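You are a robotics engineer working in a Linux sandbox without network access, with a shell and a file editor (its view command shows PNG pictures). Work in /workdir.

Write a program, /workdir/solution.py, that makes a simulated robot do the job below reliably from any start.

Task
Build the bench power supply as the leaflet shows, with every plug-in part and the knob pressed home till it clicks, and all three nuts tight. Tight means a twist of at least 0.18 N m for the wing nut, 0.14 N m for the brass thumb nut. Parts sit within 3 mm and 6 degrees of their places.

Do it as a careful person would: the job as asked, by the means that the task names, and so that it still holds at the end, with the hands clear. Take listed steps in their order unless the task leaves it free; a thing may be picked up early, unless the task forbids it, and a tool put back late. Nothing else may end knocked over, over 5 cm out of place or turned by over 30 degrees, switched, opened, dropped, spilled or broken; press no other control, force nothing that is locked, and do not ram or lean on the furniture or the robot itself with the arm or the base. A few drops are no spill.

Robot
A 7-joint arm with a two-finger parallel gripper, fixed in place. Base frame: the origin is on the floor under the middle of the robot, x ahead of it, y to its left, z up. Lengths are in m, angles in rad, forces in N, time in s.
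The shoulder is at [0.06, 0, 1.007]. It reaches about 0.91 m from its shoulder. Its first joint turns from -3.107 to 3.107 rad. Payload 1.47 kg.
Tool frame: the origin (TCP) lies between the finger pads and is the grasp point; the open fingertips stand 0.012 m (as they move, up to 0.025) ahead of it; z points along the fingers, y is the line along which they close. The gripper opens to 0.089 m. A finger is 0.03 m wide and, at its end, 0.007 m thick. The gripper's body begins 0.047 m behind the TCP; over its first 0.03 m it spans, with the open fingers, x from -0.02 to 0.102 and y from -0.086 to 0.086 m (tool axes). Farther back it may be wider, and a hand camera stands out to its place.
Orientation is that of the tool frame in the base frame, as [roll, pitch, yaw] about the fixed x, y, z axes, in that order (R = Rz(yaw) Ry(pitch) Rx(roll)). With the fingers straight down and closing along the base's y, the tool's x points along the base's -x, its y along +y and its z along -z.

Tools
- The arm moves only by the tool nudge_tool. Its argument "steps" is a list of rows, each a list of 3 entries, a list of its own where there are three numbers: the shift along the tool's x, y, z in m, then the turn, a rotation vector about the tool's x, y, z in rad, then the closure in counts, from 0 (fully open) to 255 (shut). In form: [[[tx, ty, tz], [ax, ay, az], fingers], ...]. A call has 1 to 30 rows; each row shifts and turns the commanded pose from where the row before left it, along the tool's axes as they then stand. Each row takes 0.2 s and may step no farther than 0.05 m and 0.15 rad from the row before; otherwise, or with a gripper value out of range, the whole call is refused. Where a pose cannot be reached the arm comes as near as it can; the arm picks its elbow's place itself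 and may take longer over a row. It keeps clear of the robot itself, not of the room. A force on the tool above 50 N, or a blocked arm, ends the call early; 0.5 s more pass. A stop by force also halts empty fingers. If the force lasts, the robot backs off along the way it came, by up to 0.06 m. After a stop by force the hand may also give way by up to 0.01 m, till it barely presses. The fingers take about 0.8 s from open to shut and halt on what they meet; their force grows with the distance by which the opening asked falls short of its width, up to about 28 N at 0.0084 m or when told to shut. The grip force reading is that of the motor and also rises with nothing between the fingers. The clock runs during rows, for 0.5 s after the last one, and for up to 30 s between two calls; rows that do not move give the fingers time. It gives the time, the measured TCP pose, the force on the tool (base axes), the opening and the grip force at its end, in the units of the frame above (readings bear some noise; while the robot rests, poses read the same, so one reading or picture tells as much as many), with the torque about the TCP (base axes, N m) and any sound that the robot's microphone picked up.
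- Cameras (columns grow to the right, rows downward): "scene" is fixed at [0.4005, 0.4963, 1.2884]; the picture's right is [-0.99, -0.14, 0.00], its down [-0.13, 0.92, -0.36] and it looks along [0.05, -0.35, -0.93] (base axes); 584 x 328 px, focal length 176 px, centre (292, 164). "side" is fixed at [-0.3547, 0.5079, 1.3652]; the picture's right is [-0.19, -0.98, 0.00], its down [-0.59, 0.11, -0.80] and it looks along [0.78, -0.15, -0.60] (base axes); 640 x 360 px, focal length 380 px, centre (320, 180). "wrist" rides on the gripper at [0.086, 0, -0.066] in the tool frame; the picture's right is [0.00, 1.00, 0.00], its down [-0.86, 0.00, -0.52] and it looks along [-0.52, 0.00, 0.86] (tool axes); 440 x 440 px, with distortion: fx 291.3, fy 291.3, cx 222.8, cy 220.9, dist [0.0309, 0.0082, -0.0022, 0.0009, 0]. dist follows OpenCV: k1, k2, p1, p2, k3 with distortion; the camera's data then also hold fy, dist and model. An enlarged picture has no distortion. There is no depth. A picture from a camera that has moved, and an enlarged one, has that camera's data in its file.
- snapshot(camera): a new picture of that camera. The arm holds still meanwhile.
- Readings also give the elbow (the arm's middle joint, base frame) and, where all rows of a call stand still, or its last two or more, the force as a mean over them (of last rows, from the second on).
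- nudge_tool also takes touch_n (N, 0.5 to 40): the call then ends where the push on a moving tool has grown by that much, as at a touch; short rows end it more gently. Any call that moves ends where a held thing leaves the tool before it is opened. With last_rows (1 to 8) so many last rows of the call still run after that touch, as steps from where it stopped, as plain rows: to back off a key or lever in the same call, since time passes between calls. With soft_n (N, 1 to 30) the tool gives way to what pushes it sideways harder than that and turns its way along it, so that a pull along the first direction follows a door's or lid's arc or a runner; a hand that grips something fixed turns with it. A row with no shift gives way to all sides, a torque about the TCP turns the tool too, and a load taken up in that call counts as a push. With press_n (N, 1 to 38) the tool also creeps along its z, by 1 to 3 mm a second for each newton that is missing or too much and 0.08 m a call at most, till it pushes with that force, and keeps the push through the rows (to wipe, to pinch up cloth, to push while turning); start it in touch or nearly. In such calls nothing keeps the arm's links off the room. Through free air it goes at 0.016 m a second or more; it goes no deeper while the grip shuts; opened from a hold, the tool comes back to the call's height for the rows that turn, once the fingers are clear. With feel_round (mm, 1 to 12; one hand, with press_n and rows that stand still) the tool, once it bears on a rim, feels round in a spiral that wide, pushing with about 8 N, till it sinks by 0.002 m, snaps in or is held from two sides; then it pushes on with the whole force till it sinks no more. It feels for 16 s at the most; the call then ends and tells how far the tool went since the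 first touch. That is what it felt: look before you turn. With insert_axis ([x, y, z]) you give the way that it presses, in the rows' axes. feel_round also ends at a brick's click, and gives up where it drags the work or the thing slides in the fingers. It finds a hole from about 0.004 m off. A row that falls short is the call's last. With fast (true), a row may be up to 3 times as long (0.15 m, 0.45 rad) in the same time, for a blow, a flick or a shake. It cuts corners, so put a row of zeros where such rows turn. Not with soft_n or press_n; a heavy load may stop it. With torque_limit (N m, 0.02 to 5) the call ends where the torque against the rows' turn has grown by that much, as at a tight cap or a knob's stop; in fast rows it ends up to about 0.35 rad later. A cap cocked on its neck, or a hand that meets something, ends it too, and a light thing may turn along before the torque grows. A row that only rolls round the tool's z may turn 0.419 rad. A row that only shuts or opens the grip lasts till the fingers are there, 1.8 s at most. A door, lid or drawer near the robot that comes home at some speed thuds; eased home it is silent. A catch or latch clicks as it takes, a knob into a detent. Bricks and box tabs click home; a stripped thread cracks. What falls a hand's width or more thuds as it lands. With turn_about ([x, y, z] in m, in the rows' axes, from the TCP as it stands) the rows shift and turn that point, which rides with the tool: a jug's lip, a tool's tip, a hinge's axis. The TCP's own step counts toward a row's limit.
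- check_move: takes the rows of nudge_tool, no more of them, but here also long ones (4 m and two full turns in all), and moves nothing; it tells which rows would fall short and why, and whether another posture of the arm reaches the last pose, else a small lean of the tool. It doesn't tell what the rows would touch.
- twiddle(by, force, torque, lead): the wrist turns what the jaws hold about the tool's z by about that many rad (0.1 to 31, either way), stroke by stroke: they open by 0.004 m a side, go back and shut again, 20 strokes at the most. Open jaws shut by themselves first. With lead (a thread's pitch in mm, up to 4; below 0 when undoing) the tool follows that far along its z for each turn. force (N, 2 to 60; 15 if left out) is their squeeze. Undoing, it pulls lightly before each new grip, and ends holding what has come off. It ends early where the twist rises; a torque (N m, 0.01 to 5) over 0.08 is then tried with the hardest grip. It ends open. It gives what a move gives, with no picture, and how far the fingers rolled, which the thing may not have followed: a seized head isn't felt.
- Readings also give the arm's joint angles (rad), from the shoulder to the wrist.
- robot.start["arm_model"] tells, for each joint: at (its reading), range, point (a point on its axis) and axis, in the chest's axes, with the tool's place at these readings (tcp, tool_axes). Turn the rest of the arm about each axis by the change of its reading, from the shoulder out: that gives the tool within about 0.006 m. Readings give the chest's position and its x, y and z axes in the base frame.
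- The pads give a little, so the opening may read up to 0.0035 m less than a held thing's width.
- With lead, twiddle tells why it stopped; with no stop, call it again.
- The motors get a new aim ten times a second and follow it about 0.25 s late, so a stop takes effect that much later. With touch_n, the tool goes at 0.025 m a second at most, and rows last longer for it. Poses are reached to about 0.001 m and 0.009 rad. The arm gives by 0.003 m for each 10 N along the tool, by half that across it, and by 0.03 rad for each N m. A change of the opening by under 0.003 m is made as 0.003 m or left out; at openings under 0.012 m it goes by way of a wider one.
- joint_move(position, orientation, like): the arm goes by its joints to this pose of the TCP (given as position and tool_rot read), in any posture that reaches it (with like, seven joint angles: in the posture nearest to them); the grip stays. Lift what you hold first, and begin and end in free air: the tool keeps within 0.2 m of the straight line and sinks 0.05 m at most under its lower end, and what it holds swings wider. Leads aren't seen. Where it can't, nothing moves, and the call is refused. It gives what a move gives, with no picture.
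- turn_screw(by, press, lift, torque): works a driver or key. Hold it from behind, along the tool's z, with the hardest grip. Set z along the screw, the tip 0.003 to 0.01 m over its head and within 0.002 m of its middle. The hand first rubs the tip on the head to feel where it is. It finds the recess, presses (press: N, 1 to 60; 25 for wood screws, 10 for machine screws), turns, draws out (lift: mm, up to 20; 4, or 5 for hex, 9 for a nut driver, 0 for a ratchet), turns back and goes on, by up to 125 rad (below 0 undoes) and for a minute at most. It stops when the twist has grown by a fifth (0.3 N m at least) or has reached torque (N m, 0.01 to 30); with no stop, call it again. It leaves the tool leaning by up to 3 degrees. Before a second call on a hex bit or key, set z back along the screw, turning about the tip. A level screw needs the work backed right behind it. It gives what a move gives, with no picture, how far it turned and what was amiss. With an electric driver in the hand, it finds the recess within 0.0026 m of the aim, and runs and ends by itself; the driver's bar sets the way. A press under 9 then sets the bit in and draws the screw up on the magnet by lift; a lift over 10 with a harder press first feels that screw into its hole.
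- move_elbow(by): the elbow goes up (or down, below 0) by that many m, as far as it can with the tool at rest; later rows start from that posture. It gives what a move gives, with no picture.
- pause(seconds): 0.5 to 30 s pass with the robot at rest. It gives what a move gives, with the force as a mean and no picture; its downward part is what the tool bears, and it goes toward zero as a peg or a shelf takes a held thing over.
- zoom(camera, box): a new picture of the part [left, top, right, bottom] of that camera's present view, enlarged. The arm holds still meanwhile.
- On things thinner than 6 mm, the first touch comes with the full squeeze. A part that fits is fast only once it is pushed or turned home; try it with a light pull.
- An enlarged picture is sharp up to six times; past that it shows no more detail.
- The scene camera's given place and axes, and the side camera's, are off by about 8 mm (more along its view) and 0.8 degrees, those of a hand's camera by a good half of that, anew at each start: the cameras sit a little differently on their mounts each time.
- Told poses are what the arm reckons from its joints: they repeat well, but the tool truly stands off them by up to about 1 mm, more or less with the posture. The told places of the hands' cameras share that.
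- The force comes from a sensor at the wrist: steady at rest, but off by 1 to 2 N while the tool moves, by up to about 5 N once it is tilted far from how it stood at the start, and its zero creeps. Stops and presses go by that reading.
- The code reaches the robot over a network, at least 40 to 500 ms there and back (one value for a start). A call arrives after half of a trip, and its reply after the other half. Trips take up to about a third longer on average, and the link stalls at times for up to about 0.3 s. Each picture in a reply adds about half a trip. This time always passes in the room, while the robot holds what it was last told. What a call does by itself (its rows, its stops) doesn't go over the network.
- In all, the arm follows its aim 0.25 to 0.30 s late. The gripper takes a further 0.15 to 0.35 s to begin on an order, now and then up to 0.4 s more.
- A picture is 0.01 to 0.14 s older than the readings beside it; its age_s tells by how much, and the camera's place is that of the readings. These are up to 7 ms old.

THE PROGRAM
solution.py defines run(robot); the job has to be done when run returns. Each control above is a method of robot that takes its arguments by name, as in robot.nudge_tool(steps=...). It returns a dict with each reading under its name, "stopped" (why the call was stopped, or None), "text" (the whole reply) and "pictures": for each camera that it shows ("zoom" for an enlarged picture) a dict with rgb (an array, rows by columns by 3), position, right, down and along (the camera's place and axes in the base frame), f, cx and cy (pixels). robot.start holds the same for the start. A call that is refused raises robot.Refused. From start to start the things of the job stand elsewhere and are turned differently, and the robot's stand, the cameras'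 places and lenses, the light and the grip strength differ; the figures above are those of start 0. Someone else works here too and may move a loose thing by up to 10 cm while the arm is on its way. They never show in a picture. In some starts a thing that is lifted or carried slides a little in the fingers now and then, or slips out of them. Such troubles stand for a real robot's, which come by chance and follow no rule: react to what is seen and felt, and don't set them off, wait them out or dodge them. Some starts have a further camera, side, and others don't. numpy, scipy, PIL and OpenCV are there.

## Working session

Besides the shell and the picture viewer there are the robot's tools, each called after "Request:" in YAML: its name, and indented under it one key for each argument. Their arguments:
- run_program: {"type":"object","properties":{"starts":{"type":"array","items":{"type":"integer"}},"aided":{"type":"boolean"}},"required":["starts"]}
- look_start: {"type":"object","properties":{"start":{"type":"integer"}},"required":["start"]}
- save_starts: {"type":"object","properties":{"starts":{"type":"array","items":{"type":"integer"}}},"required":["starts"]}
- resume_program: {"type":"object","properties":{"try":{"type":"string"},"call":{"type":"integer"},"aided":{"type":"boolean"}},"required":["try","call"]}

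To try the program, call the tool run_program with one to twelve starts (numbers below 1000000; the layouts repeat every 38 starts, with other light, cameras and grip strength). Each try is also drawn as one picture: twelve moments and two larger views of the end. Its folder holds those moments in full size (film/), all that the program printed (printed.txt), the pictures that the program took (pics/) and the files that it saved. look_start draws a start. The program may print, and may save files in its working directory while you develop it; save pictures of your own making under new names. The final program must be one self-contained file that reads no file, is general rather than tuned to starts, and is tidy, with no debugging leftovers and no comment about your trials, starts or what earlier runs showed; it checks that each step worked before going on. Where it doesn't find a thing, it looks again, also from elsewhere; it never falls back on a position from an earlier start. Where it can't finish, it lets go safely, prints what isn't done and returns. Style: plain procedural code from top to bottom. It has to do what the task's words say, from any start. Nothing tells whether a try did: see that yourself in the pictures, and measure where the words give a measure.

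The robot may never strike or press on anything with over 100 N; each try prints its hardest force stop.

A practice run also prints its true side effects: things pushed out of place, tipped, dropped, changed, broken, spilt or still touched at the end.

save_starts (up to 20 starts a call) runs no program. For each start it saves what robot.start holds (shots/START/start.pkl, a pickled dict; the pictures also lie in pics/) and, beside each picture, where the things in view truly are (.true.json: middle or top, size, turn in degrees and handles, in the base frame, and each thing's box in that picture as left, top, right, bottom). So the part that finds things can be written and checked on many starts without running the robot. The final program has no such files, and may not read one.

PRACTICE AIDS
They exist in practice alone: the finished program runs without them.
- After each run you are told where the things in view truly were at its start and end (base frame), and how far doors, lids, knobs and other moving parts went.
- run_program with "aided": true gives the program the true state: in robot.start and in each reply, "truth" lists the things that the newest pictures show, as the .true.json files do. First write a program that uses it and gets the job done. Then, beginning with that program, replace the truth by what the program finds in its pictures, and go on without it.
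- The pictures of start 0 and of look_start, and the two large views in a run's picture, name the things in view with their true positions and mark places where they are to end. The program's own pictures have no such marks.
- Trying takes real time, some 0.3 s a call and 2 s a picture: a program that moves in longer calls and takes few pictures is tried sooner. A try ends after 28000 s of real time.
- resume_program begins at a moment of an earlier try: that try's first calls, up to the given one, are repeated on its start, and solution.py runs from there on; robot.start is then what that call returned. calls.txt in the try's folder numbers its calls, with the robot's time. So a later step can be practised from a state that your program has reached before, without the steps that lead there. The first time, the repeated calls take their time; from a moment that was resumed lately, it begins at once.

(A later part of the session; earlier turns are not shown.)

```bash
cd /workdir && cat src/i_mount.py src/j_job.py src/y_debug.py src/z_dev.py src/z_main.py build.sh tmp/lg.sh
```

```text
# ---------------------------------------------------------------- fitting the parts

DOWN = turn((0, 1, 0), 180)

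# For each nut: the width gripped, the opening that clears it, the height of the fingertips on it,
# the twist that it needs and the twist that it is given (N m).
NUTS = {'wing nut': (3.0, 42.0, 10.0, 0.18, 0.32), 'thumb nut': (20.0, 26.5, 7.7, 0.14, 0.24)}


def follow_plate(job, shape, pose):
    """How a fixed shape is seen to lie from here, against where it is thought to be. The plate
    creeps under pushes, so the bench frame takes up half of what is seen."""
    view, middle, screens = look(job), tool_pose(job)[:3, 3], solids_of(others(job))
    if job['held']:
        screens += moved(job['held']['shape']['solids'], tool_pose(job) @ job['in_hand'])

    def belief(other):
        error = other @ inverse(pose)
        return np.r_[(apply(error, middle) - middle) * 0.5, rotation_vector(error) * (1000, 1000, 100)]

    shifts = lattice(*[np.arange(-12, 13) * 0.5] * 2, [0])
    scores = scan_edges(shape, [pose], shifts, view, screens)[0]
    starts = (pose, shifted(pose, shifts[scores.argmax()]))
    fits = [fit_edges(shape, start, [view], (1.5, 1.0, 0.8, 0.7), screens, belief) for start in starts]
    confirmed, length, found = max(((*edge_support(shape, fit, [view], screens), fit) for fit in fits),
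                                   key=lambda rated: rated[0])
    error = found @ inverse(pose)
    debug('  local', np.round(apply(error, middle) - middle, 2), np.round(np.degrees(rotation_vector(error)), 2), round(confirmed), round(length))
    debug_shot('local', view, shape, found, screens)
    if confirmed < max(40, 0.45 * length):
        return frame()
    half = frame(middle, turn(UP, np.degrees(rotation_vector(error)[2]) / 2)) @ frame(-middle)
    half = shifted(half, (apply(error, middle) - middle) * (0.5, 0.5, 0))
    move_frame(job, half)
    return inverse(half) @ error


def press(job, force, rows=6, **options):
    """Pushes down and eases off again. Under load the arm skids outward; it is aimed against that."""
    inward = unit((shoulder(job) - tool_pose(job)[:3, 3]) * [1, 1, 0])
    way = (job['aim'][:3, :3].T @ unit(0.2 * inward * (force > 12) - UP)).tolist()
    nudge(job, still(job, rows), press_n=force, insert_axis=way, **options)
    debug_rep(job, 'press %s %s' % (force, options))
    nudge(job, still(job, 5), press_n=2, insert_axis=way)
    debug_rep(job, 'ease')


def lower_in(job, move, entry, slack):
    """Lowers the held part to within slack of the goal of the move; it meets its stud, socket or
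    holder at entry above that goal. Where it stands on the rim it is felt in, or aimed anew."""
    part, holding = move['part'], move['purpose'] == 'hold'
    first = entry - (0 if holding else part['shape']['corners'][:, 2].min())
    for attempt in range(3):
        go(job, raised(move['pose'] @ inverse(job['in_hand']), first + 12), height_maps(job))
        check_hold(job)
        end, drop = end_of(job, move)
        end = follow_plate(job, *((job['holders'], frame()) if holding else (job['sockets'], job['board']))) @ end
        travel(job, raised(end, first + 8))
        short, _ = creep(job, end, UP, (first + 4, max(entry + 2, drop + 3), drop or -2.5))
        if drop + slack < short < entry + 0.5:
            short, _ = creep(job, end, UP, (drop or -2.5,), 8.0)
        if drop + slack < short < entry + 3.5:
            press(job, 9, feel_round=2.0 + attempt)
        *aside, short = (tool_pose(job) - end)[:3, 3]
        debug('  in', attempt, round(short, 2), 'drop', drop, np.round(aside, 2))
        if short <= drop + slack and np.linalg.norm(aside) < 5:
            return
        creep(job, raised(job['aim'], max(first + 4 - short, 3)), -UP, (0,), 12.0)
        if job['slid'] and attempt:
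            break
    raise Setback(f'the {part["name"]} does not go into its place')


def put_in_holder(job, move):
    lower_in(job, move, 6.0, 1.8)
    release(job, move['gaps'][1])
    move['part']['pose'][2, 3] = move['pose'][2, 3]


def mount(job, move):
    """Brings the held part onto its stud or into its socket; a plug is pressed home at once."""
    part, clicks = move['part'], job['clicks']
    if part['fixing'] == 'screw':
        lower_in(job, dict(move, pose=raised(move['pose'], -2.5)), 2.5, 1.7)
        debug_pull(job)
    else:
        lower_in(job, move, part['entry'], 4.0 if part['fixing'] == 'plug' else 2.5)
    if part['fixing'] == 'plug' and move['drop'] == 0 and job['clicks'] == clicks:
        press(job, 23)
    release(job, move['gaps'][1])
    part.update(placed=True, done=part['fixing'] == 'plug' and job['clicks'] > clicks)
    part['pose'] = seated_pose(job, part, part['pose'], part['fixing'] == 'screw')


def seated_pose(job, part, pose, keep_height=False):
    """The part's pose on its seat that is nearest to this pose."""
    seat = job['board'] @ part['seat']
    if keep_height:
        seat[2, 3] = pose[2, 3]
    if part['shape']['spins'] and part['shape']['symmetry']:
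        return seat @ frame(axes=turn(UP, np.degrees(np.arctan2(pose[1, 0], pose[0, 0]))))
    return max(spun(part['shape'], seat), key=lambda like: like[:3, 0] @ pose[:3, 0])


def stand_over(job, part, height, gap, yaws):
    """Brings the fingers, pointing down and this far apart, over the part's axis, turned to it by
    one of the yaws; gives the tool's pose with their tips at the height on the part."""
    maps, job['gap'] = height_maps(job, part), gap
    tools = np.array([part['pose'] @ frame(UP * (height + tip_depth(gap)), turn(UP, yaw) @ DOWN) for yaw in yaws])
    risks = np.minimum(crowding(maps, tools, gap, 1.0), 1) - 0.02 * tools[:, :3, 0] @ tool_pose(job)[:3, 0]
    for tool in tools[np.argsort(risks)]:
        if posture(job, tool) is not None:
            go(job, raised(tool, part['shape']['corners'][:, 2].max() - height + 10), height_maps(job))
            return follow_plate(job, job['sockets'], job['board']) @ tool
    raise Setback(f'the {part["name"]} is out of reach')


def push_home(job, part):
    """Presses a plug that stands in its socket with the shut fingertips, till it clicks."""
    clicks = job['clicks']
    tool = stand_over(job, part, part['shape']['corners'][:, 2].max(), 0.0, (0, 90, 180, 270))
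    if not creep(job, tool, UP, (6, -3))[1]:
        raise Setback(f'the {part["name"]} is not felt in its socket')
    for force in (26, 36):
        if job['clicks'] == clicks:
            press(job, force)
    high = (tool_pose(job) - tool)[2, 3]
    debug('  pushed', round(high, 2), job['clicks'] - clicks)
    travel(job, raised(tool, 15), stride=8.0)
    if job['clicks'] == clicks and high > 0.7:
        part.update(pose=raised(part['pose'], high), placed=False)
        raise Setback(f'the {part["name"]} did not click; it stands {high:.1f} mm high')


def roll(job, angle, **options):
    count = int(abs(angle) / 0.4) + 1
    return nudge(job, [[[0, 0, 0], [0, 0, angle / count], counts(job['gap'])]] * count, **options)


def grip_nut(job, part):
    width = NUTS[part['name']][0]
    gap = set_gap(job, 0.0)
    if not width - 2 < gap < width + 3:
        raise Setback(f'the fingers closed to {gap:.0f} mm on the {part["name"]}')


def tighten(job, part):
    """Runs a nut down its stud, a turn to a stroke, and then draws it up by small steps."""
    width, clear, height, needed, wanted = NUTS[part['name']]
    tool = stand_over(job, part, height, clear, range(0, 360, 180 if part['shape']['symmetry'] else 30))
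    tool = raised(tool, tip_depth(width) - tip_depth(clear))
    if creep(job, tool, UP, (4, 0), 3.0)[0] > 3:
        raise Setback(f'a finger met something at the {part["name"]}')
    grip_nut(job, part)
    in_hand, twists, turned = inverse(tool_pose(job)) @ part['pose'], [0.0] * 3, 0.0
    while min(twists[-2:]) < wanted and turned < 14 * np.pi + 30 and len(twists) < 60:
        room = job['reply']["joints allow a turn about the tool's z of"][0] - 0.25
        if room < 0.3:
            set_gap(job, clear)
            roll(job, -2 * np.pi)
            grip_nut(job, part)
        elif np.mean(twists[-2:]) > 0.06:
            roll(job, 0.07)
            twists.append(job['reply']['wrist_torque'][2])
        else:
            turned += room
            if roll(job, room, press_n=2, torque_limit=0.11):
                twists.append(0.13)
        debug_rep(job, 'turn %.1f' % turned)
        part['pose'] = seated_pose(job, part, tool_pose(job) @ in_hand, True)
    set_gap(job, clear)
    travel(job, raised(tool_pose(job), 25), stride=8.0)
    debug('  twists', twists, part['pose'][:3, 3])
    if np.median(twists[-3:]) < needed + 0.03:
        raise Setback(f'the {part["name"]} took a twist of only {np.median(twists[-3:]):.2f} N m')
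    part['pose'] = seated_pose(job, part, part['pose'])


def seen_on_seat(job, part, views):
    """What merit() makes of the part on its stud or in its socket, if the views show it there."""
    shape, screens = part['shape'], moved(SOCKETS, job['board']) + solids_of(others(job, part))
    if not views:
        return None
    seats = spun(shape, job['board'] @ part['seat'])[:12 if shape['spins'] and shape['symmetry'] else 1]
    seats = seats if part['pose'] is None else [seated_pose(job, part, part['pose'])]
    rises = lattice([0], [0], np.arange(-1.5, part['entry'], 0.4))
    scores = sum(scan_edges(shape, seats, rises, view, near(screens, seats[0][:3, 3], 60)) for view in views)
    i, j = np.unravel_index((scores * (1 - 0.01 * rises[:, 2])).argmax(), scores.shape)
    start = shifted(seats[i], rises[j])

    def guided(pose):
        return np.r_[(pose - start)[:3, 3] * (2, 2, 0.5), level(pose) / 30]

    pose = fit_edges(shape, start, views, (1.2, 0.8, 0.6), screens, guided)
    for view in views:
        expect(job, view, fixtures(job) + solids_of(others(job, part)))
    found = merit(shape, pose, views, screens)
    debug_found('seat', job, part, found, views, start)
    debug('  rise', round(pose[2, 3] - seats[0][2, 3], 2))
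    return found if found['edges'] > 0.5 and found['colour'] > -0.3 else None


def confirm(job, part):
    """Checks by eye that the part lies on its seat, from more sides if there is doubt."""
    seat = job['board'] @ part['seat']
    middle, radius = apply(seat, part['shape']['middle']), part['shape']['radius']
    views = []
    for bearing in (None, 90, -90):
        if bearing is None:
            travel(job, raised(job['aim'], 25))
        else:
            go_to_see(job, middle, 150 + radius, bearing, 35, height_maps(job))
        views.append(look(job, middle, radius + 12))
        found = seen_on_seat(job, part, views)
        if found and abs(found['pose'][2, 3] - seat[2, 3]) < 2:
            return
    if not found:
        raise Setback(f'the {part["name"]} is not seen on its seat')
    part.update(pose=found['pose'], placed=part['fixing'] == 'screw')
    raise Setback(f'the {part["name"]} stands {part["pose"][2, 3] - seat[2, 3]:.0f} mm above its seat')


# ---------------------------------------------------------------- the job

def review(job, views):
    """Finds the loose parts in the views anew, as any of them may have been moved."""
    for part in job['parts']:
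        if part['pose'] is not None and not part['placed'] and len(seeing(views, middle_of(part))) > 1:
            found = find_part(job, part, views, middle_of(part)[:2] - 120, middle_of(part)[:2] + 120)
            debug_found('review', job, part, found, views)
            if convincing(job, part, found, 0.55):
                note_pose(job, part, found['pose'])
    job['felt'] = []


def search(job, part):
    """Looks for a part round the place where it was last, then all over the desk from more sides."""
    last, seat = part['last'], part['seat'][:3, 3]
    bearings = [(-90, 90), (0, 180), (-135, 45), (-45, 135)]
    bearings = bearings[len(part['failed']) % 4:] + bearings[:len(part['failed']) % 4]
    nearby = [np.clip(last * (1, 1, 0), (-330, 40, 0), (380, 170, 0))]
    for number, (zones, sides) in enumerate(zip([nearby, ZONES, ZONES, ZONES], bearings)):
        views = [view for middle in zones for view in survey_views(job, middle, sides)]
        on_seat = np.linalg.norm((last - seat)[:2]) < 30 and seen_on_seat(job, part, seeing(views, seat))
        finds = [find_part(job, part, views, *bounds) for bounds in ((last[:2] - 50, last[:2] + 50), DESK)]
        for f in finds: debug_found('search', job, part, f, views)
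        finds = [found for found in finds if convincing(job, part, found, 0.58 - 0.045 * number)]
        found = max(finds, key=lambda found: found['total'], default=None)
        if on_seat and (not found or on_seat['total'] > 0.8 * found['total']):
            part.update(pose=on_seat['pose'], placed=True)
        elif found:
            note_pose(job, part, found['pose'])
        if part['pose'] is not None:
            return review(job, views)
    raise Setback(f'the {part["name"]} is nowhere to be seen')


def rise_clear(job):
    """Lifts the hand straight up, gently at first, till nothing is near it."""
    job['aim'] = tool_pose(job)
    lift = 15 - headroom(height_maps(job)[9.0], job['aim'], hand_points(job))
    if lift > 0 and creep(job, raised(job['aim'], min(lift, 90)), -UP, (0,), 12.0)[1]:
        raise Setback('the hand is held back')


def let_go(job):
    """After a setback: puts down what is held and gets the open hand clear."""
    part = job['held']
    if part:
        try:
            rise_clear(job)
            put_aside(job)
        except Setback as setback:
            debug('SETBACK in let_go', setback)
            if job['held']:
                job['held'] = None
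                lose(part, apply(tool_pose(job) @ job['in_hand'], part['shape']['middle']))
    gap = job['reply']['finger_gap'] * 1000
    if job['gap'] < gap - 1:
        set_gap(job, gap + 6)
    rise_clear(job)


def next_step(job, part):
    """Does the next thing that the part needs."""
    if part['pose'] is None:
        search(job, part)
    elif not part['placed']:
        move = approach(job, part)
        take(job, move)
        {'mount': mount, 'hold': put_in_holder}.get(move['purpose'], set_down)(job, move)
    else:
        try:
            for step in {'plug': [push_home], 'screw': [tighten, confirm], 'slide': [confirm]}[part['fixing']]:
                step(job, part)
        except Setback:
            if part['placed']:
                lose(part, middle_of(part))
            raise
        part['done'] = True


def fit(job, part):
    """Takes a part through all its steps, and starts anew from what is seen after each setback."""
    setbacks, upset, job['floor'] = 0, False, floor_of(job)
    for _ in range(30):
        try:
            if upset:
                let_go(job)
            next_step(job, part)
            upset = False
        except Setback as setback:
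            debug('SETBACK', part['name'], setback); debug_save(job, 'setback')
            print(f'{part["name"]}: {setback}')
            setbacks, upset = setbacks + 1, True
        if part['done']:
            debug_save(job, part['name'])
            return
        if setbacks == 8:
            break
    raise Setback(f'the {part["name"]} could not be fitted')


def finish(job):
    """Lets go, lifts the hand well clear and tells what is not done."""
    try:
        let_go(job)
        travel(job, raised(job['aim'], 60))
    except Setback as setback:
        print(f'While drawing back: {setback}')
    missing = [part['name'] for part in job['parts'] if not part['done']]
    print('Not done: ' + ', '.join(missing) if missing else 'The power supply is built.')


import pickle, time, zlib, base64
LOGF, SHOTS, CALLS = [], [], [0]
np.set_printoptions(suppress=True, precision=2, linewidth=200)
def debug(*a):
    if not LOGF: LOGF.append(open('log.txt', 'w'))
    print('%4d' % CALLS[0], *a, file=LOGF[0], flush=True)
def slim(v):
    return {k: x for k, x in v.items() if k in ('rgb', 'f', 'told', 'camera', 'centre', 'screens', 'range')}
class Counted:
    def __init__(self, robot): self.r = robot; self.start = robot.start; self.Refused = robot.Refused
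    def __getattr__(self, name):
        def call(**k):
            CALLS[0] += 1
            r = getattr(self.r, name)(**k)
            with open('calls_full.txt', 'a') as f: print(CALLS[0], name, {a: (b if a != 'steps' else len(b)) for a, b in k.items()}, '\n   ', ' | '.join(r['text'].split('\n')), file=f)
            return r
        return call
def debug_lean(t):
    return '%d%s' % (degrees_between(t[:3, 2], -UP), 'h' if t[2, 0] > 0.05 else 'l' if t[2, 0] < -0.05 else '')
def debug_move(m):
    debug(' move', m['part']['name'], m['purpose'], '%.2f' % m['risk'], debug_lean(m['tool']), debug_lean(m['end']), 'w', m['width'], 'drop', m['drop'], m['gaps'], 'tcp in part', apply(inverse(m['part']['pose']), m['tool'][:3, 3]), 'to', m['pose'][:3, 3])
def debug_rep(job, tag):
    r = job['reply']; t = tool_pose(job)
    debug('  ', tag, (t @ job['in_hand'] if job['held'] else t)[:3, 3], 'aim', (job['aim'] - t)[:3, 3], r['ft_force'], r['wrist_torque'], r['finger_gap'], [l[:60] for l in r['text'].split('\n')[10:] if not l.startswith(('chest', 'joint', 'elbow'))])
def debug_shot(tag, view, shape, pose, screens=(), whole=True):
    size = 220
    c, d = project(view, apply(pose, shape['middle'])); h = shape['radius'] * 1.3 * view['f'] / d
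    if whole: c, h = np.array([220, 220]), 220
    k = size / 2 / h; M = np.array([[k, 0, size / 2 - k * c[0]], [0, k, size / 2 - k * c[1]]])
    im = cv2.warpAffine(np.ascontiguousarray(view['rgb'][..., ::-1]), M, (size, size), flags=cv2.INTER_CUBIC)
    pts = outline(shape, pose, view, [*screens, *view['screens']])[1]
    for p in project(view, apply(pose, pts))[0] * k + M[:, 2]:
        cv2.circle(im, tuple(np.round(p).astype(int).tolist()), 0, (255, 0, 255) if shape.get('colour') not in ('purple', 'red', 'rubber') else (0, 255, 0), -1)
    t = '%d %s' % (CALLS[0], tag); cv2.putText(im, t, (2, 11), 0, 0.4, (0, 0, 0), 2); cv2.putText(im, t, (2, 11), 0, 0.4, (0, 255, 255), 1)
    SHOTS.append(1); cv2.imwrite('s%03d_%s.jpg' % (len(SHOTS), tag.split()[0].split('*')[0]), im, [1, 92])
def debug_found(tag, job, part, found, views, before=None, axes=None):
    if found is None: return debug(' ', tag, part['name'], 'NONE')
    pose = found['pose']; before = part['pose'] if before is None else before; m = apply(pose, part['shape']['middle'])
    A = np.eye(3) if axes is None else axes[:3, :3]
    change = '' if before is None else ((m - apply(before, part['shape']['middle'])) @ A, np.degrees(rotation_vector(pose[:3, :3] @ before[:3, :3].T)) @ A)
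    debug(' ', tag, part['name'], 'c%.2f e%.2f' % (found['colour'], found['edges']), '' if found['flat'] else 'LEAN', m, 'up', pose[2, :3], *change)
    vs = sorted(seeing(views, m), key=lambda v: -v['f'] / v['range'] if tag != 'survey' else np.abs(project(v, m)[0] - 220).max())
    if vs: debug_shot('%s %.2f %.2f' % (tag, found['colour'], found['edges']), vs[0], part['shape'], pose, whole=False)
    if tag not in ('survey', 'review') and (found['edges'] < 0.7 or KEEP): pickle.dump(dict(views=[slim(v) for v in views], state=debug_state(job), index=[p is part for p in job['parts']].index(True), found=found, before=before, tool=tool_pose(job)), open('v%04d_%s.pkl' % (CALLS[0], tag.split('*')[0]), 'wb'))
def debug_state(job):
    s = {k: v for k, v in job.items() if k not in ('robot', 'move', 'parts', 'held', 'sockets', 'holders', 'ground', 'skyline', 'floor', 'lens', 'reply', 'likeness')}
    s['likeness_edges'] = job['likeness']['edges'] if job['held'] else None
    s['lens'] = dict({k: v for k, v in job['lens'].items() if k in ('f', 'cx', 'cy')}, rgb=np.zeros((440, 1), 'u1'))
    s['reply'] = {k: v for k, v in job['reply'].items() if k != 'pictures'}
    s['parts'] = [{k: p[k] for k in p if k not in ('shape', 'seat', 'entry', 'fixing')} for p in job['parts']]
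    s['held'] = next((i for i, p in enumerate(job['parts']) if p is job['held']), None)
    s['move'] = job.get('move') and dict(job['move'], part=None)
    return s
T0 = time.time()
def debug_save(job, tag=''):
    debug('CHECKPOINT', tag, 'clock %.0f cpu %.0f real %.0f' % (job['reply']['clock'], time.process_time(), time.time() - T0)); pickle.dump(debug_state(job), open('c%04d.pkl' % CALLS[0], 'wb'))
def debug_load(robot, s):
    if isinstance(s, str): s = pickle.loads(zlib.decompress(base64.b64decode(s)))
    ground = draw_heights(np.full(MAP_SIZE, DESK_TOP, 'f4'), GROUND + FURNITURE)
    job = dict(s, robot=robot, parts=make_parts(), sockets=make_shape(SOCKETS, 2.5, 3000), holders=make_shape(HOLDERS, 2.0, 1500), ground=ground, skyline=widen(ground, 45))
    for p, q in zip(job['parts'], s['parts']): p.update(q)
    job['held'] = None if s['held'] is None else job['parts'][s['held']]; job['floor'] = floor_of(job); job.setdefault('tool', told_pose(job['reply'])); job.setdefault('felt', []); job.setdefault('clicks', 0)
    if job.get('move'): job['move']['part'] = job['held']
    if job['held']: job['likeness'] = dict(job['held']['shape'], edges=s['likeness_edges']) if 'likeness_edges' in s else job['held']['shape']
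    return job
STATE = None
KEEP = True
def debug_pull(job):
    a = job['aim']; debug('  pull', creep(job, raised(a, 3), -UP, (0,), 3.0)); debug_rep(job, 'pulled'); creep(job, a, UP, (-1,), 3.0); debug_rep(job, 'back')


def run(robot):
    robot = Counted(robot)
    job = debug_load(robot, STATE) if STATE else new_job(robot)
    try:
        if not STATE:
            find_bench(job)
            calibrate(job)
            survey(job)
            debug_save(job, 'survey')
        for number, part in enumerate(job['parts']):
            if not part['done'] and number in WANTED:
                try:
                    fit(job, part)
                except Setback as setback:
                    print(f'Skipped: {setback}')
                    let_go(job)
    except Setback as setback:
        print(f'Stopped: {setback}')
    finish(job)
    debug_save(job, 'end')


def run(robot):
    robot = Counted(robot)
    job = debug_load(robot, STATE) if STATE else new_job(robot)
    try:
        if not STATE:
            find_bench(job)
            calibrate(job)
            survey(job)
            debug_save(job, 'survey')
        for part in job['parts']:
            if not part['done']:
                fit(job, part)
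    except Setback as setback:
        print(f'Stopped: {setback}')
    finish(job)
    debug_save(job, 'end')
#!/bin/bash
# build.sh MAIN [CHECKPOINT.pkl] : concatenates the sources, with src/MAIN.py as the last piece
cd /workdir; cat src/[a-x]_*.py src/y_debug.py > solution.py
if [ -n "$2" ]; then python -c "
import zlib,base64,sys,re
print('STATE =',repr(base64.b64encode(zlib.compress(open('$2','rb').read())).decode())); print('CALLS[0] =',int('$2'[-8:-4]))" >> solution.py; fi
cat src/$1.py >> solution.py
#!/bin/bash
# lg.sh RUN FROM TO [exclude-regex] [width]
awk -v a=$2 -v b=$3 '$1>=a && $1<=b' /workdir/runs/$1/log.txt | grep -v -E "${4:-creep|review}" | sed -E 's/\[ +/[/g; s/ +\]/]/g; s/ +/ /g; s/tcp in part/@/; s/\. /. /g' | cut -c1-${5:-150}
```

```bash
cd /workdir && tmp/lg.sh 024_start0 780 1100 'review' 190 | head -150
```

```text
 784 close thumb nut c0.41 e0.76 [364.08 247.61 6.54] up [0. 0. 1.] [0.62 1.18 -0.01] [0. 0. 5.09]
 784 move thumb nut mount 0.21 0 0 w 20 drop 0.0 [27. 27.] @ [0. -6. 26.75] to [-74.92 100.17 58.2]
 786 creep 15.299999999999997 [-0.31 -0.05 0.18] [0.12 0.05 0.27] [-0.4, -0.3, 0.3] None
 787 creep 3 [-0.03 -0.05 -0.22] [0.12 0.05 0.27] [-0.3, -0.3, 0.1] None
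 788 creep 0 [-0.1 -0.12 -0.42] [0.12 0.05 0.27] [-0.3, -0.3, 0.1] None
 789 grip 20 18.9 28.0 [-0.3, -0.3, 0.2] short -0.42 False
 790 ref thumb nut c0.00 e0.05 [364.12 246.39 6.98] up [-0. 0. 1.] [-0.86 0.01 -0.81] [0. 0. 0.]
 791 SETBACK thumb nut the thumb nut does not sit in the fingers as it should
 791 CHECKPOINT setback clock 1202 cpu 1042 real 1972
 792 creep 0 [0.22 0.35 0.08] [0. 0. 0.] [-0.5, -0.2, 0.0] None
 804 search thumb nut c0.48 e0.52 [363.93 246.66 6.56] up [0. -0. 1.]
 804 search thumb nut c0.48 e0.50 [363.99 246.58 6.56] up [0. -0. 1.]
 834 search thumb nut c0.49 e0.55 [363.58 246.52 6.55] up [0. -0. 1.]
 834 search thumb nut c0.49 e0.56 [363.58 246.52 6.55] up [0. -0. 1.]
 834 move thumb nut mount 0.07 0 0 w 20 drop 0.0 [27. 27.] @ [0. -3. 26.75] to [-74.92 100.17 58.2]
 838 close thumb nut c0.53 e0.73 [363.65 246.79 6.53] up [0. -0. 1.] [0.07 0.26 -0.02] [0. 0. -0.89]
 838 move thumb nut shift 0.25 13l 14l w 20 drop 0.0 [27. 27.] @ [0. -2.21 29.25] to [222. 14. 0.05]
 840 creep 15.322460149332725 [-0.12 -0.61 -1.14] [-0.13 0.1 -0.12] [-0.5, 0.1, 0.0] None
 841 creep 3 [0.45 -1.6 0.98] [-0.01 0.1 -0.12] [-0.5, 0.2, -0.1] None
 842 creep 0 [-0.33 0.03 0.08] [-0.13 0.1 -0.12] [-0.6, 0.1, 0.1] None
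 843 grip 20 18.9 28.3 [-0.5, 0.2, 0.3] short 0.08 False
 844 ref thumb nut c0.00 e0.60 [363.34 246.62 6.27] up [0. -0. 1.] [0.02 0.27 0.02] [0. 0. -0.]
 845 creep 0 [-0.12 0.8 0.18] [-0.13 0.1 -0.12] [-0.7, 0.0, -0.1] None
 850 held thumb nut c0.00 e0.91 [221.9 13.97 24.08] up [-0. -0. 1.] [0.09 0.02 0.08] [-0.01 -0. 0.]
 851 creep 5 [0.43 0.56 0.58] [-0.09 -0.14 0.28] [-0.4, 0.0, -0.2] None
 852 creep -3 [0.36 0.21 3.08] [-0.05 -0.01 0.2] [-0.8, -0.1, 0.5] stopped in row 5: the for
 852 down 0.08 True
 854 move thumb nut mount 0.04 0 0 w 20 drop 0.0 [27. 27.] @ [0. 0. 26.75] to [-74.92 100.17 58.2]
 860 close thumb nut c0.54 e0.80 [222.67 14.5 6.53] up [0. -0. 1.] [0.32 0.32 -0.02] [0.06 -0. -24.65]
 860 move thumb nut mount 0.04 0 0 w 20 drop 0.0 [27. 27.] @ [0. -0. 26.75] to [-74.92 100.17 58.2]
 862 creep 15.3 [0.16 0.17 -0.01] [-0.18 -0.05 -0.08] [-0.3, -0.1, 0.1] None
 863 creep 3 [0.23 0.39 0.09] [-0.22 -0.01 -0.08] [-0.1, -0.2, 0.3] None
 864 creep 0 [-0.19 -0.18 0.89] [-0.18 -0.05 -0.08] [-0.1, -0.1, 0.3] None
 865 grip 20 19.2 27.7 [-0.2, 0.0, 0.1] short 0.89 False
 866 ref thumb nut c0.00 e0.77 [222.14 13.98 6.55] up [0. 0. 1.] [-0.16 0.32 -0.16] [0. -0. -0.]
 867 creep 0 [0.02 0.17 0.06] [-0.14 -0.01 -0.19] [-0.4, -0.1, -0.4] None
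 872 held thumb nut c0.00 e0.95 [-74.96 99.94 76.28] up [-0. 0. 1.] [0.09 0. 0.09] [0. 0. 0.]
 873 local [-0.09 -0.59 0.4] [0. 0. 0.14] 595 691
 875 creep 6.55 [0.16 0.22 -0.27] [0.11 0.13 -0.25] [-0.3, -0.1, -0.1] None
 876 creep 4.5 [0.09 0.43 -0.52] [0.11 0.13 -0.25] [-0.2, -0.1, -0.3] None
 877 creep -2.5 [0.02 0.22 4.18] [0.11 0.13 -0.25] [-0.8, -0.4, 0.2] stopped in row 4: the for
 877 in 0 1.68 drop 0.0 [0.02 0.22]
 878 creep 0 [0.02 0.22 -2.9] [0.11 0.13 -0.25] [-0.5, -0.2, -0.3] stopped in row 3: the for
 878 pull (2.900000002079821, True)
 878 pulled [-75.01 100.15 57.88] aim [-0.02 -0.22 -0.] [-0.5, -0.2, -0.3] [0.02, -0.03, 0.03] 0.0192 ['stopped in row 3: the force on the tool changed by as much a']
 879 creep -1 [0.02 0.22 1.] [0.11 0.13 -0.25] [-0.3, -0.1, 0.3] stopped in row 2: the for
 879 back [-75.01 100.15 57.78] aim [-0.02 -0.22 0.] [-0.3, -0.1, 0.3] [0.02, -0.03, 0.03] 0.0192 ['stopped in row 2: the force on the tool changed by as much a']
 885 local [-0.3 -0.48 0.04] [0.01 0. 0.03] 656 758
 886 creep 4 [0.1 0.44 -0.56] [-0.04 0.01 -0.29] [-0.2, 0.0, 0.1] None
 887 creep 0 [0.03 0.23 0.24] [-0.04 0.01 -0.29] [-0.4, -0.1, 0.2] None
 889 turn 0.8 [-75.11 100.37 90.35] aim [0.04 -0.44 0.16] [-0.8, -0.8, 2.6] [0.05, -0.02, 0.02] 0.0192 []
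 892 turn 0.8 [-75.04 100.16 89.15] aim [-0.03 -0.23 1.36] [0.3, -0.1, 0.1] [0.06, -0.07, 0.04] 0.0192 []
 893 turn 6.8 [-74.68 100.23 88.25] aim [-0.38 -0.3 0.8] [-0.2, 0.1, 2.8] [0.08, -0.05, 0.05] 0.0192 []
 896 turn 6.8 [-74.61 100.3 87.25] aim [-0.45 -0.37 1.8] [2.3, 0.1, 0.1] [0.04, -0.11, 0.02] 0.0192 []
 897 turn 12.9 [-74.61 100.16 86.05] aim [-0.45 -0.23 0.8] [0.7, -1.0, 3.8] [0.01, -0.1, 0.03] 0.0192 []
 898 turn 13.3 [-74.76 100.01 85.95] aim [-0.31 -0.09 0.9] [2.3, 0.1, 2.1] [0.04, -0.22, 0.0] 0.0192 []
 901 turn 13.3 [-74.9 100.01 85.15] aim [-0.17 -0.09 1.7] [-0.2, -0.2, 0.2] [0.07, -0.04, 0.03] 0.0192 []
 902 turn 19.3 [-74.83 100.08 83.95] aim [-0.24 -0.16 0.8] [-0.4, -0.1, 3.3] [0.07, -0.03, 0.04] 0.0192 []
 905 turn 19.3 [-74.61 100.01 83.35] aim [-0.45 -0.09 1.4] [0.9, 0.0, 0.2] [0.05, -0.04, 0.03] 0.0192 []
 906 turn 25.4 [-74.54 99.94 81.95] aim [-0.52 -0.01 0.8] [-0.2, -0.2, 3.8] [0.07, -0.06, 0.03] 0.0192 []
 907 turn 25.8 [-74.76 99.73 81.85] aim [-0.31 0.2 0.9] [-0.7, -0.2, 3.1] [0.04, -0.05, 0.04] 0.0192 []
 910 turn 25.8 [-74.83 100.23 81.55] aim [-0.24 -0.3 1.2] [-0.8, 0.2, 0.3] [0.04, -0.03, 0.02] 0.0192 []
 911 turn 31.9 [-74.69 99.94 80.35] aim [-0.38 -0.01 0.8] [-0.1, 0.7, 3.1] [0.05, -0.03, 0.04] 0.0192 []
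 914 turn 31.9 [-74.33 100.3 79.55] aim [-0.74 -0.37 1.6] [0.3, 0.2, 0.2] [0.01, -0.05, 0.03] 0.0192 []
 915 turn 37.9 [-74.61 101. 78.35] aim [0. 0. 0.] [0.4, 2.1, 0.2] [-0.01, -0.01, -0.1] 0.0192 ['stopped in row 14: the torque grew by the amount asked; the ']
 916 turn 37.9 [-74.61 100.86 78.35] aim [0. 0.14 0.] [-0.1, 0.9, 0.2] [0.1, -0.05, 0.06] 0.0192 []
 917 turn 37.9 [-74.61 100.86 78.35] aim [0. 0.14 0.] [0.3, 0.2, 0.3] [0.07, -0.01, 0.05] 0.0192 []
 918 turn 39.6 [-74.54 100.79 78.35] aim [0. 0. 0.] [-0.1, 0.7, 0.1] [0.01, 0.0, -0.08] 0.0192 ['stopped in row 2: the torque grew by the amount asked; the c']
 919 turn 39.6 [-74.54 100.79 78.35] aim [0. 0. 0.] [0.0, 0.7, 0.2] [-0.03, 0.02, 0.11] 0.0192 []
 920 turn 39.6 [-74.54 100.79 78.35] aim [0. 0. 0.] [0.1, -0.6, 0.2] [0.01, -0.06, 0.13] 0.0192 []
 921 turn 39.6 [-74.47 100.72 78.35] aim [-0.07 0.07 0.] [-0.7, -0.2, 0.5] [0.06, -0.05, 0.14] 0.0192 []
 922 turn 39.6 [-74.54 100.65 78.25] aim [0. 0.14 0.1] [0.2, -0.5, 0.2] [0.09, -0.01, 0.14] 0.0192 []
 923 turn 39.6 [-74.47 100.58 78.25] aim [-0.07 0.21 0.1] [-0.4, -0.2, 0.3] [0.06, -0.05, 0.19] 0.0192 []
 924 turn 39.6 [-74.47 100.58 78.25] aim [-0.07 0.21 0.1] [0.0, -0.6, 0.2] [0.07, 0.05, 0.2] 0.0192 []
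 925 turn 39.6 [-74.47 100.58 78.25] aim [-0.07 0.21 0.1] [-0.4, -0.2, 0.3] [0.04, -0.02, 0.18] 0.0192 []
 926 turn 39.6 [-74.47 100.44 78.25] aim [-0.07 0.35 0.1] [-0.1, -0.9, 0.4] [0.07, -0.03, 0.16] 0.0192 []
 927 turn 39.6 [-74.47 100.44 78.25] aim [-0.07 0.35 0.1] [-0.4, -0.4, 0.3] [0.07, -0.04, 0.2] 0.0192 []
 928 turn 39.6 [-74.47 100.44 78.25] aim [-0.07 0.35 0.1] [-0.1, -0.3, 0.5] [0.04, -0.02, 0.16] 0.0192 []
 929 turn 39.6 [-74.54 100.37 78.25] aim [0. 0.42 0.1] [-0.7, -0.5, 0.2] [0.1, -0.01, 0.16] 0.0192 []
 930 turn 39.6 [-74.54 100.37 78.25] aim [0. 0.42 0.1] [-0.1, -0.2, 0.3] [0.06, 0.0, 0.19] 0.0192 []
 931 turn 39.6 [-74.62 100.3 78.15] aim [0.07 0.49 0.2] [-0.6, 0.2, 0.2] [0.01, -0.04, 0.23] 0.0192 []
 932 turn 39.6 [-74.47 100.16 78.15] aim [-0.07 0.64 0.2] [0.0, -0.4, 0.3] [0.03, -0.03, 0.19] 0.0192 []
 933 turn 39.6 [-74.54 100.23 78.15] aim [0. 0.57 0.2] [-3.0, -0.8, 1.1] [0.05, -0.04, 0.26] 0.0192 []
 934 turn 39.6 [-74.47 100.16 78.25] aim [-0.07 0.64 0.1] [-2.5, 0.1, 0.2] [-0.14, -0.06, 0.26] 0.0192 []
 936 twists [0.0, 0.0, 0.0, 0.13, 0.06, 0.05, 0.13, 0.11, 0.13, 0.14, 0.14, 0.19, 0.2, 0.18, 0.16, 0.2, 0.16, 0.16, 0.19, 0.23, 0.19, 0.26, 0.26] [-74.92 100.17 45.58]
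 938 seat thumb nut c0.00 e0.83 [-75.03 100.1 59.35] up [0. 0. 1.] [-0.11 -0.07 0.15] [0.03 -0.1 -2.95]
 938 rise 0.65
 938 CHECKPOINT thumb nut clock 1450 cpu 1134 real 2414
 938 move thumb nut mount 0.04 0 0 w 20 drop 0.0 [27. 27.] @ [-0. 0. 26.75] to [75.08 99.85 58.17]
 944 close thumb nut c0.53 e0.79 [296.37 -3.07 6.52] up [-0. 0. 1.] [1.02 -0.44 -0.03] [-0. 0. -3.28]
 944 move thumb nut mount 0.04 0 0 w 20 drop 0.0 [27. 27.] @ [0. -0. 26.75] to [75.08 99.85 58.17]
 946 creep 15.299999999999995 [0.62 0.23 -0.33] [0.24 -0. 0.2] [-0.1, -0.2, 0.1] None
 947 creep 3 [0.55 -0.13 0.27] [0.24 -0. 0.2] [-0.1, 0.1, 0.3] None
 948 creep 0 [0.27 -0.27 0.27] [0.24 -0. 0.2] [-0.2, -0.1, 0.3] None
 949 grip 20 19.2 28.1 [-0.1, -0.1, 0.2] short 0.27 False
 950 ref thumb nut c0.00 e0.77 [296.29 -3.14 6.2] up [0. 0. 1.] [-0.18 0.41 -0.18] [0. -0. 0.]
 951 creep 0 [0.2 -0.34 0.37] [0.24 -0. 0.2] [-0.1, -0.2, -0.1] None
 955 held thumb nut c0.00 e0.95 [75.31 99.7 76.36] up [0. -0. 1.] [0.02 -0.28 0.02] [0. -0. -0.]
 956 local [0.01 -0.2 0.49] [0.01 0. 0.04] 846 1113
 958 creep 6.55 [-0.23 -0.48 -0.06] [-0.07 -0.11 0.04] [-0.1, -0.2, -0.2] None
 959 creep 4.5 [-0.09 -0.19 -0.21] [-0.07 -0.11 0.04] [-0.2, -0.1, 0.1] None
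 960 creep -2.5 [-0.44 -0.12 3.99] [0.03 -0.17 0.04] [-0.1, -0.2, 0.4] stopped in row 4: the for
 960 in 0 1.49 drop 0.0 [-0.44 -0.12]
 961 creep 0 [-0.44 -0.12 -2.9] [0.03 -0.17 0.04] [-0.3, -0.2, -0.4] stopped in row 4: the for
 961 pull (2.9000000020796506, True)
 961 pulled [74.72 99.65 57.76] aim [0.44 0.12 0.] [-0.3, -0.2, -0.4] [0.06, -0.02, 0.03] 0.0192 ['stopped in row 4: the force on the tool changed by as much a']
 962 creep -1 [-0.44 -0.12 1.] [-0.07 -0.11 0.04] [-1.2, -0.6, 2.7] None
 962 back [74.7 99.6 57.66] aim [0.44 0.12 -0.26] [-1.2, -0.6, 2.7] [0.04, -0.02, 0.03] 0.0192 []
 969 local [-0.52 -0.35 -0.09] [0. 0.01 -0.1] 932 1256
 970 creep 4 [0.51 -0.18 -0.55] [0.02 -0.02 0.08] [-0.1, 0.0, 0.2] None
 971 creep 0 [0.23 -0.32 -0.75] [-0.08 0.04 0.08] [-0.2, -0.1, 0.3] None
 973 turn 1.0 [74.84 99.56 89.52] aim [-0.02 0.11 0.26] [0.5, -0.5, 2.8] [0.05, -0.03, 0.04] 0.0192 []
 976 turn 1.0 [74.77 99.35 88.52] aim [0.06 0.32 1.26] [0.2, -0.3, 0.2] [0.06, 0.0, 0.02] 0.0192 []
 977 turn 7.0 [75.26 99.28 87.42] aim [-0.44 0.39 0.8] [-0.1, 0.1, 3.0] [0.04, 0.0, 0.05] 0.0192 []
 980 turn 7.0 [75.19 99.64 86.72] aim [-0.37 0.04 1.5] [1.8, -0.5, 0.4] [0.0, -0.03, 0.03] 0.0192 []
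 981 turn 13.0 [75.41 99.56 85.92] aim [-0.58 0.11 0.8] [-0.2, 0.5, 2.8] [0.03, -0.01, 0.04] 0.0192 []
 982 turn 13.5 [74.98 99.42 85.92] aim [-0.16 0.25 0.8] [0.4, 0.3, 0.5] [0.05, -0.03, 0.03] 0.0192 []
 985 turn 13.5 [75.12 99.71 86.12] aim [-0.3 -0.03 0.6] [-0.4, 0.5, 0.4] [0.01, -0.01, 0.02] 0.0192 []
 986 turn 19.5 [75.4 99.42 84.92] aim [-0.58 0.25 1.8] [0.1, 0.2, 3.1] [0.06, -0.01, 0.04] 0.0192 []
 989 turn 19.5 [75.48 99.78 83.52] aim [-0.65 -0.1 3.2] [1.5, -0.6, 0.3] [0.05, -0.03, 0.03] 0.0192 []
 990 turn 25.6 [75.26 99.71 82.52] aim [-0.44 -0.03 0.8] [0.4, -0.2, 3.3] [0.08, 0.01, 0.04] 0.0192 []
 991 turn 26.0 [74.98 99.71 82.52] aim [-0.16 -0.03 0.8] [0.7, 0.7, 0.4] [0.05, -0.02, 0.01] 0.0192 []
 994 turn 26.0 [74.98 99.57 82.22] aim [-0.16 0.11 1.1] [-0.3, 0.2, -0.1] [0.02, -0.01, 0.04] 0.0192 []
 995 turn 32.0 [75.26 99.28 80.92] aim [-0.44 0.39 0.8] [-0.2, 0.9, 2.9] [0.05, -0.03, 0.03] 0.0192 []
 998 turn 32.0 [75.26 99.71 80.12] aim [-0.44 -0.03 1.6] [0.4, -0.4, 0.1] [0.07, -0.01, 0.03] 0.0192 []
 999 turn 38.1 [75.33 99.64 78.82] aim [0. 0. 0.] [1.2, 1.1, 0.2] [0.09, -0.03, -0.07] 0.0192 ['stopped in row 16: the torque grew by the amount asked; the ']
1000 turn 38.1 [75.4 99.57 78.62] aim [-0.07 0.07 0.2] [0.4, 0.1, 0.0] [0.04, -0.05, 0.1] 0.0189 []
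1001 turn 38.1 [75.47 99.49 78.42] aim [-0.14 0.14 0.4] [-0.2, 0.3, -0.1] [0.04, 0.01, 0.06] 0.0189 []
1002 turn 38.1 [75.47 99.49 78.42] aim [-0.14 0.14 0.4] [1.1, 0.5, 0.2] [0.08, 0.0, 0.05] 0.0182 []
1005 turn 38.1 [75.55 99.85 78.32] aim [-0.21 -0.21 0.5] [-1.4, 0.0, 0.1] [0.01, -0.05, 0.0] 0.0182 []
1006 turn 44.1 [75.47 99.92 78.22] aim [0. 0. 0.] [-0.5, 0.1, 0.1] [0.03, 0.06, -0.02] 0.0179 ['stopped in row 2: the torque grew by the amount asked; the c']
1007 turn 44.1 [75.47 99.92 78.22] aim [0. 0. 0.] [-0.6, -0.2, 0.1] [0.09, -0.06, 0.12] 0.0179 []
1008 turn 44.1 [75.4 99.99 78.22] aim [0.07 -0.07 -0.] [-0.4, 0.1, 0.2] [0.07, -0.03, 0.08] 0.0179 []
1009 turn 44.1 [75.33 99.92 78.22] aim [0.14 -0. -0.] [-0.3, 0.2, 0.1] [0.08, -0.09, 0.11] 0.0179 []
1010 turn 44.1 [75.33 99.92 78.22] aim [0.14 -0. -0.] [0.3, 0.5, 0.0] [0.04, 0.0, 0.09] 0.0179 []
1011 turn 44.1 [75.33 99.92 78.22] aim [0.14 -0. -0.] [-0.5, -0.3, 0.1] [0.01, -0.07, 0.12] 0.0179 []
1012 turn 44.1 [75.26 99.99 78.22] aim [0.21 -0.07 -0.] [-0.4, 0.1, 0.2] [0.08, -0.04, 0.11] 0.0179 []
1013 turn 44.1 [75.26 99.99 78.22] aim [0.21 -0.07 -0.] [-0.6, -0.5, 0.1] [0.06, -0.03, 0.09] 0.0179 []
1014 turn 44.1 [75.26 99.99 78.22] aim [0.21 -0.07 -0.] [-0.3, -0.6, 0.1] [0.07, -0.03, 0.11] 0.0179 []
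1015 turn 44.1 [75.26 99.99 78.42] aim [0.21 -0.07 -0.2] [-0.4, -0.5, 0.5] [0.05, -0.03, 0.14] 0.0179 []
1016 turn 44.1 [75.26 99.99 78.32] aim [0.21 -0.07 -0.1] [-0.1, -0.8, 0.1] [0.14, -0.03, 0.09] 0.0179 []
1017 turn 44.1 [75.26 99.99 78.32] aim [0.21 -0.07 -0.1] [-0.2, -0.7, 0.2] [0.03, 0.02, 0.1] 0.0179 []
1018 turn 44.1 [75.26 99.99 78.32] aim [0.21 -0.07 -0.1] [-0.6, 0.4, 0.2] [0.12, -0.07, 0.12] 0.0179 []
1019 turn 44.1 [75.19 100.06 78.32] aim [0.28 -0.14 -0.1] [-0.3, -0.2, 0.2] [0.03, -0.05, 0.09] 0.0179 []
1020 turn 44.1 [75.19 100.06 78.32] aim [0.28 -0.14 -0.1] [-0.2, -0.4, 0.1] [0.11, 0.06, 0.08] 0.0176 []
1021 turn 44.1 [75.19 100.06 78.32] aim [0.28 -0.14 -0.1] [0.7, 3.4, 0.0] [0.03, -0.04, 0.12] 0.0176 []
1022 turn 44.1 [75.19 100.06 78.32] aim [0.28 -0.14 -0.1] [-0.1, 2.8, 0.1] [-0.02, -0.09, 0.12] 0.0176 []
1023 turn 44.1 [75.19 100.06 78.32] aim [0.28 -0.14 -0.1] [0.4, 3.1, -0.2] [0.07, 0.02, 0.1] 0.0176 []
1024 turn 44.1 [75.19 100.06 78.32] aim [0.28 -0.14 -0.1] [0.2, 3.1, 0.1] [0.08, -0.06, 0.12] 0.0176 []
1025 turn 44.1 [75.19 100.06 78.32] aim [0.28 -0.14 -0.1] [-0.1, 2.8, 0.3] [0.06, -0.05, 0.15] 0.0176 []
```

```bash
cd /workdir && tmp/lg.sh 024_start0 1026 1100 'review' 170 | awk 'NR%3==1 || !/turn/' | head -70; grep -n "^1000 \|^1002 \|^1006 " -A1 runs/024_start0/calls_full.txt | cut -c1-900; ls runs/024_start0 | head -30
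```

```text
1026 turn 44.1 [75.19 100.06 78.32] aim [0.28 -0.14 -0.1] [-0.4, 3.3, 0.1] [0.05, -0.07, 0.16] 0.0176 []
1029 turn 44.1 [75.12 100.13 78.32] aim [0.35 -0.21 -0.1] [0.1, 3.2, 0.1] [0.02, 0.0, 0.14] 0.0176 []
1032 turn 44.1 [75.19 100.2 78.22] aim [0.28 -0.28 -0.] [0.3, 4.0, 0.0] [0.03, -0.01, 0.14] 0.0176 []
1035 turn 44.1 [75.19 100.2 78.22] aim [0.28 -0.28 -0.] [0.8, 4.1, 0.1] [0.04, -0.03, 0.14] 0.0176 []
1038 turn 44.1 [75.26 100.27 78.22] aim [0.21 -0.35 -0.] [-0.1, 3.0, 0.3] [0.13, 0.0, 0.14] 0.0176 []
1041 turn 44.1 [75.33 100.34 78.22] aim [0.14 -0.42 -0.] [0.0, 3.7, 0.0] [0.04, 0.01, 0.16] 0.0176 []
1044 turn 44.1 [75.4 100.27 78.12] aim [0.07 -0.35 0.1] [-0.2, 2.9, 0.1] [0.07, 0.02, 0.2] 0.0179 []
1047 turn 44.1 [75.47 100.34 78.12] aim [-0. -0.42 0.1] [-0.1, 0.7, 0.4] [0.08, 0.01, 0.11] 0.0179 []
1050 turn 44.1 [75.55 100.41 78.12] aim [-0.07 -0.49 0.1] [-0.1, 0.0, 0.1] [0.06, -0.15, 0.2] 0.0179 []
1053 turn 44.1 [75.55 100.41 78.02] aim [-0.07 -0.49 0.2] [-0.2, -0.3, 0.1] [0.03, -0.04, 0.23] 0.0179 []
1056 turn 44.1 [75.55 100.41 78.02] aim [-0.07 -0.49 0.2] [-0.2, -0.6, 0.3] [0.05, -0.03, 0.21] 0.0179 []
1060 twists [0.0, 0.0, 0.0, 0.13, 0.1, 0.06, 0.05, 0.13, 0.12, 0.08, 0.11, 0.09, 0.12, 0.11, 0.09, 0.11, 0.14, 0.09, 0.1, 0.12, 0.09, 0.08, 0.12, 0.12, 0.1, 0.12, 0.15, 0
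1062 seat thumb nut c0.47 e0.79 [75.31 99.77 58.47] up [0. 0. 1.] [0.23 -0.08 0.5] [0.04 0.12 -2.29]
1062 rise -0.2
1062 CHECKPOINT thumb nut clock 1633 cpu 1142 real 2834
1062 move knob mount 0.06 0 0 w 22.1 drop 0.0 [29.1 29.1] @ [-0. 0. 27.61] to [34.08 99.94 54.18]
1068 close knob c0.75 e0.87 LEAN [-225.21 46.66 8.7] up [-0.01 -0.02 1.] [0.94 0.92 0.18] [-1.41 0.46 -9.16]
1068 move knob mount 0.06 1 0 w 22.1 drop 0.0 [29.1 29.1] @ [-0. -0. 27.61] to [34.08 99.94 54.18]
1070 creep 18.375 [-0.1 0.35 0.23] [-0.2 0.13 0.28] [-0.2, -0.2, 0.3] None
1071 creep 3 [-0.31 0.09 -0.5] [-0.23 0.07 0.29] [-0.4, -0.3, 0.1] None
1072 creep 0 [-0.21 0.09 0.2] [-0.23 0.07 0.29] [-0.2, -0.1, 0.2] None
1073 grip 22.1 21.8 27.9 [-0.2, -0.3, 0.2] short 0.2 False
1074 ref knob c0.00 e0.72 [-224.99 46.48 8.64] up [-0.01 -0.02 1.] [-0.07 0.12 -0.07] [-0. -0. -0.]
1075 creep 0 [-0.13 -0.18 -0.09] [-0.21 0.12 -0.17] [-0.4, -0.2, 0.0] None
1080 held knob c0.00 e0.87 [34.36 99.45 82.97] up [-0. 0.01 1.] [-0.11 0.13 -0.11] [0. 0. 0.]
1081 local [0.52 -0.43 0.33] [0.01 -0.01 -0.08] 1002 1285
1083 creep 13.350000000000001 [0.23 -0.21 -0.37] [0.32 -0.08 0.16] [-0.3, -0.2, 0.1] None
1084 creep 11.3 [0.16 -0.29 -0.92] [0.26 0.02 0.16] [-0.3, -0.3, 0.2] None
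1085 creep -2.5 [-0.26 0.14 4.58] [0.32 -0.08 0.16] [-0.5, -0.4, 0.5] stopped in row 6: the for
1085 in 0 2.08 drop 0.0 [-0.26 0.14]
1086 press 23 {} [34.25 100.08 54.3] aim [0.13 -0.51 0.1] [-5.0, -3.6, 23.2] [-0.03, 0.05, 0.0] 0.0218 ['heard: snap']
1087 ease [34.28 100.1 54.2] aim [0.06 -0.59 0.11] [1.2, 2.0, 1.3] [0.18, -0.19, 0.0] 0.0218 []
1089 CHECKPOINT knob clock 1679 cpu 1150 real 2896
1090 creep 0 [-0.07 0.49 -0.72] [0. 0. 0.] [0.0, -0.2, 0.2] None
1091 CHECKPOINT end clock 1682 cpu 1150 real 2898
1999:1000 nudge_tool {'steps': 1} 
2000-    clock: 1568.8 | position: [0.4472, 0.2426, 0.8295] | tool_rot: [-3.136, 0.002, -1.651] | ft_force: [0.4, 0.1, 0.0] | wrist_torque: [0.04, -0.05, 0.1] | finger_gap: 0.0189 | grip_force: 28.0 | joint angles: [-0.023, 0.197, 0.586, 2.274, -0.171, 0.705, 2.337] | elbow: [0.1611, 0.0269, 1.2859] | joints allow a turn about the tool's z of: [0.698, -5.934] | chest position: [0.0001, -0.0001, 1.007] | chest axes: [[1.0, 0.0, 0.0], [0.0, 1.0, 0.0], [0.0, 0.0, 1.0]]
--
2003:1002 nudge_tool {'steps': 1} 
2004-    clock: 1571.4 | position: [0.4472, 0.2425, 0.8293] | tool_rot: [-3.14, 0.0, -1.791] | ft_force: [1.1, 0.5, 0.2] | wrist_torque: [0.08, 0.0, 0.05] | finger_gap: 0.0182 | grip_force: 27.8 | joint angles: [-0.002, 0.195, 0.567, 2.272, -0.164, 0.709, 2.471] | elbow: [0.1609, 0.0278, 1.2861] | joints allow a turn about the tool's z of: [0.524, -6.109] | chest position: [0.0002, -0.0001, 1.007] | chest axes: [[1.0, 0.0, -0.0001], [0.0, 1.0, -0.0001], [0.0001, 0.0001, 1.0]]
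--
2011:1006 nudge_tool {'steps': 16, 'press_n': 2, 'torque_limit': 0.11} 
2012-    clock: 1581.0 | position: [0.4475, 0.2428, 0.8291] | tool_rot: [3.141, 0.0, -1.925] | ft_force: [-0.5, 0.1, 0.1] | wrist_torque: [0.03, 0.06, -0.02] | finger_gap: 0.0179 | grip_force: 27.8 | joint angles: [-0.737, 1.515, 1.728, 2.15, -1.436, 1.67, -2.932] | elbow: [0.3109, -0.1581, 1.032] | joints allow a turn about the tool's z of: [6.109, 0.0] | chest position: [0.0001, -0.0001, 1.007] | chest axes: [[1.0, 0.0, 0.0], [0.0, 1.0, 0.0], [0.0, 0.0, 1.0]] | stopped in row 2: the torque grew by the amount asked; the commanded pose is now the measured one
c0046.pkl
c0078.pkl
c0180.pkl
c0254.pkl
c0330.pkl
c0406.pkl
c0452.pkl
c0528.pkl
c0604.pkl
c0638.pkl
c0650.pkl
c0684.pkl
c0690.pkl
c0736.pkl
c0791.pkl
c0938.pkl
c1062.pkl
c1089.pkl
c1091.pkl
calls.txt
calls_full.txt
film
film.png
log.txt
pics
printed.txt
s001_survey.jpg
s002_survey.jpg
s003_survey.jpg
s004_survey.jpg
```

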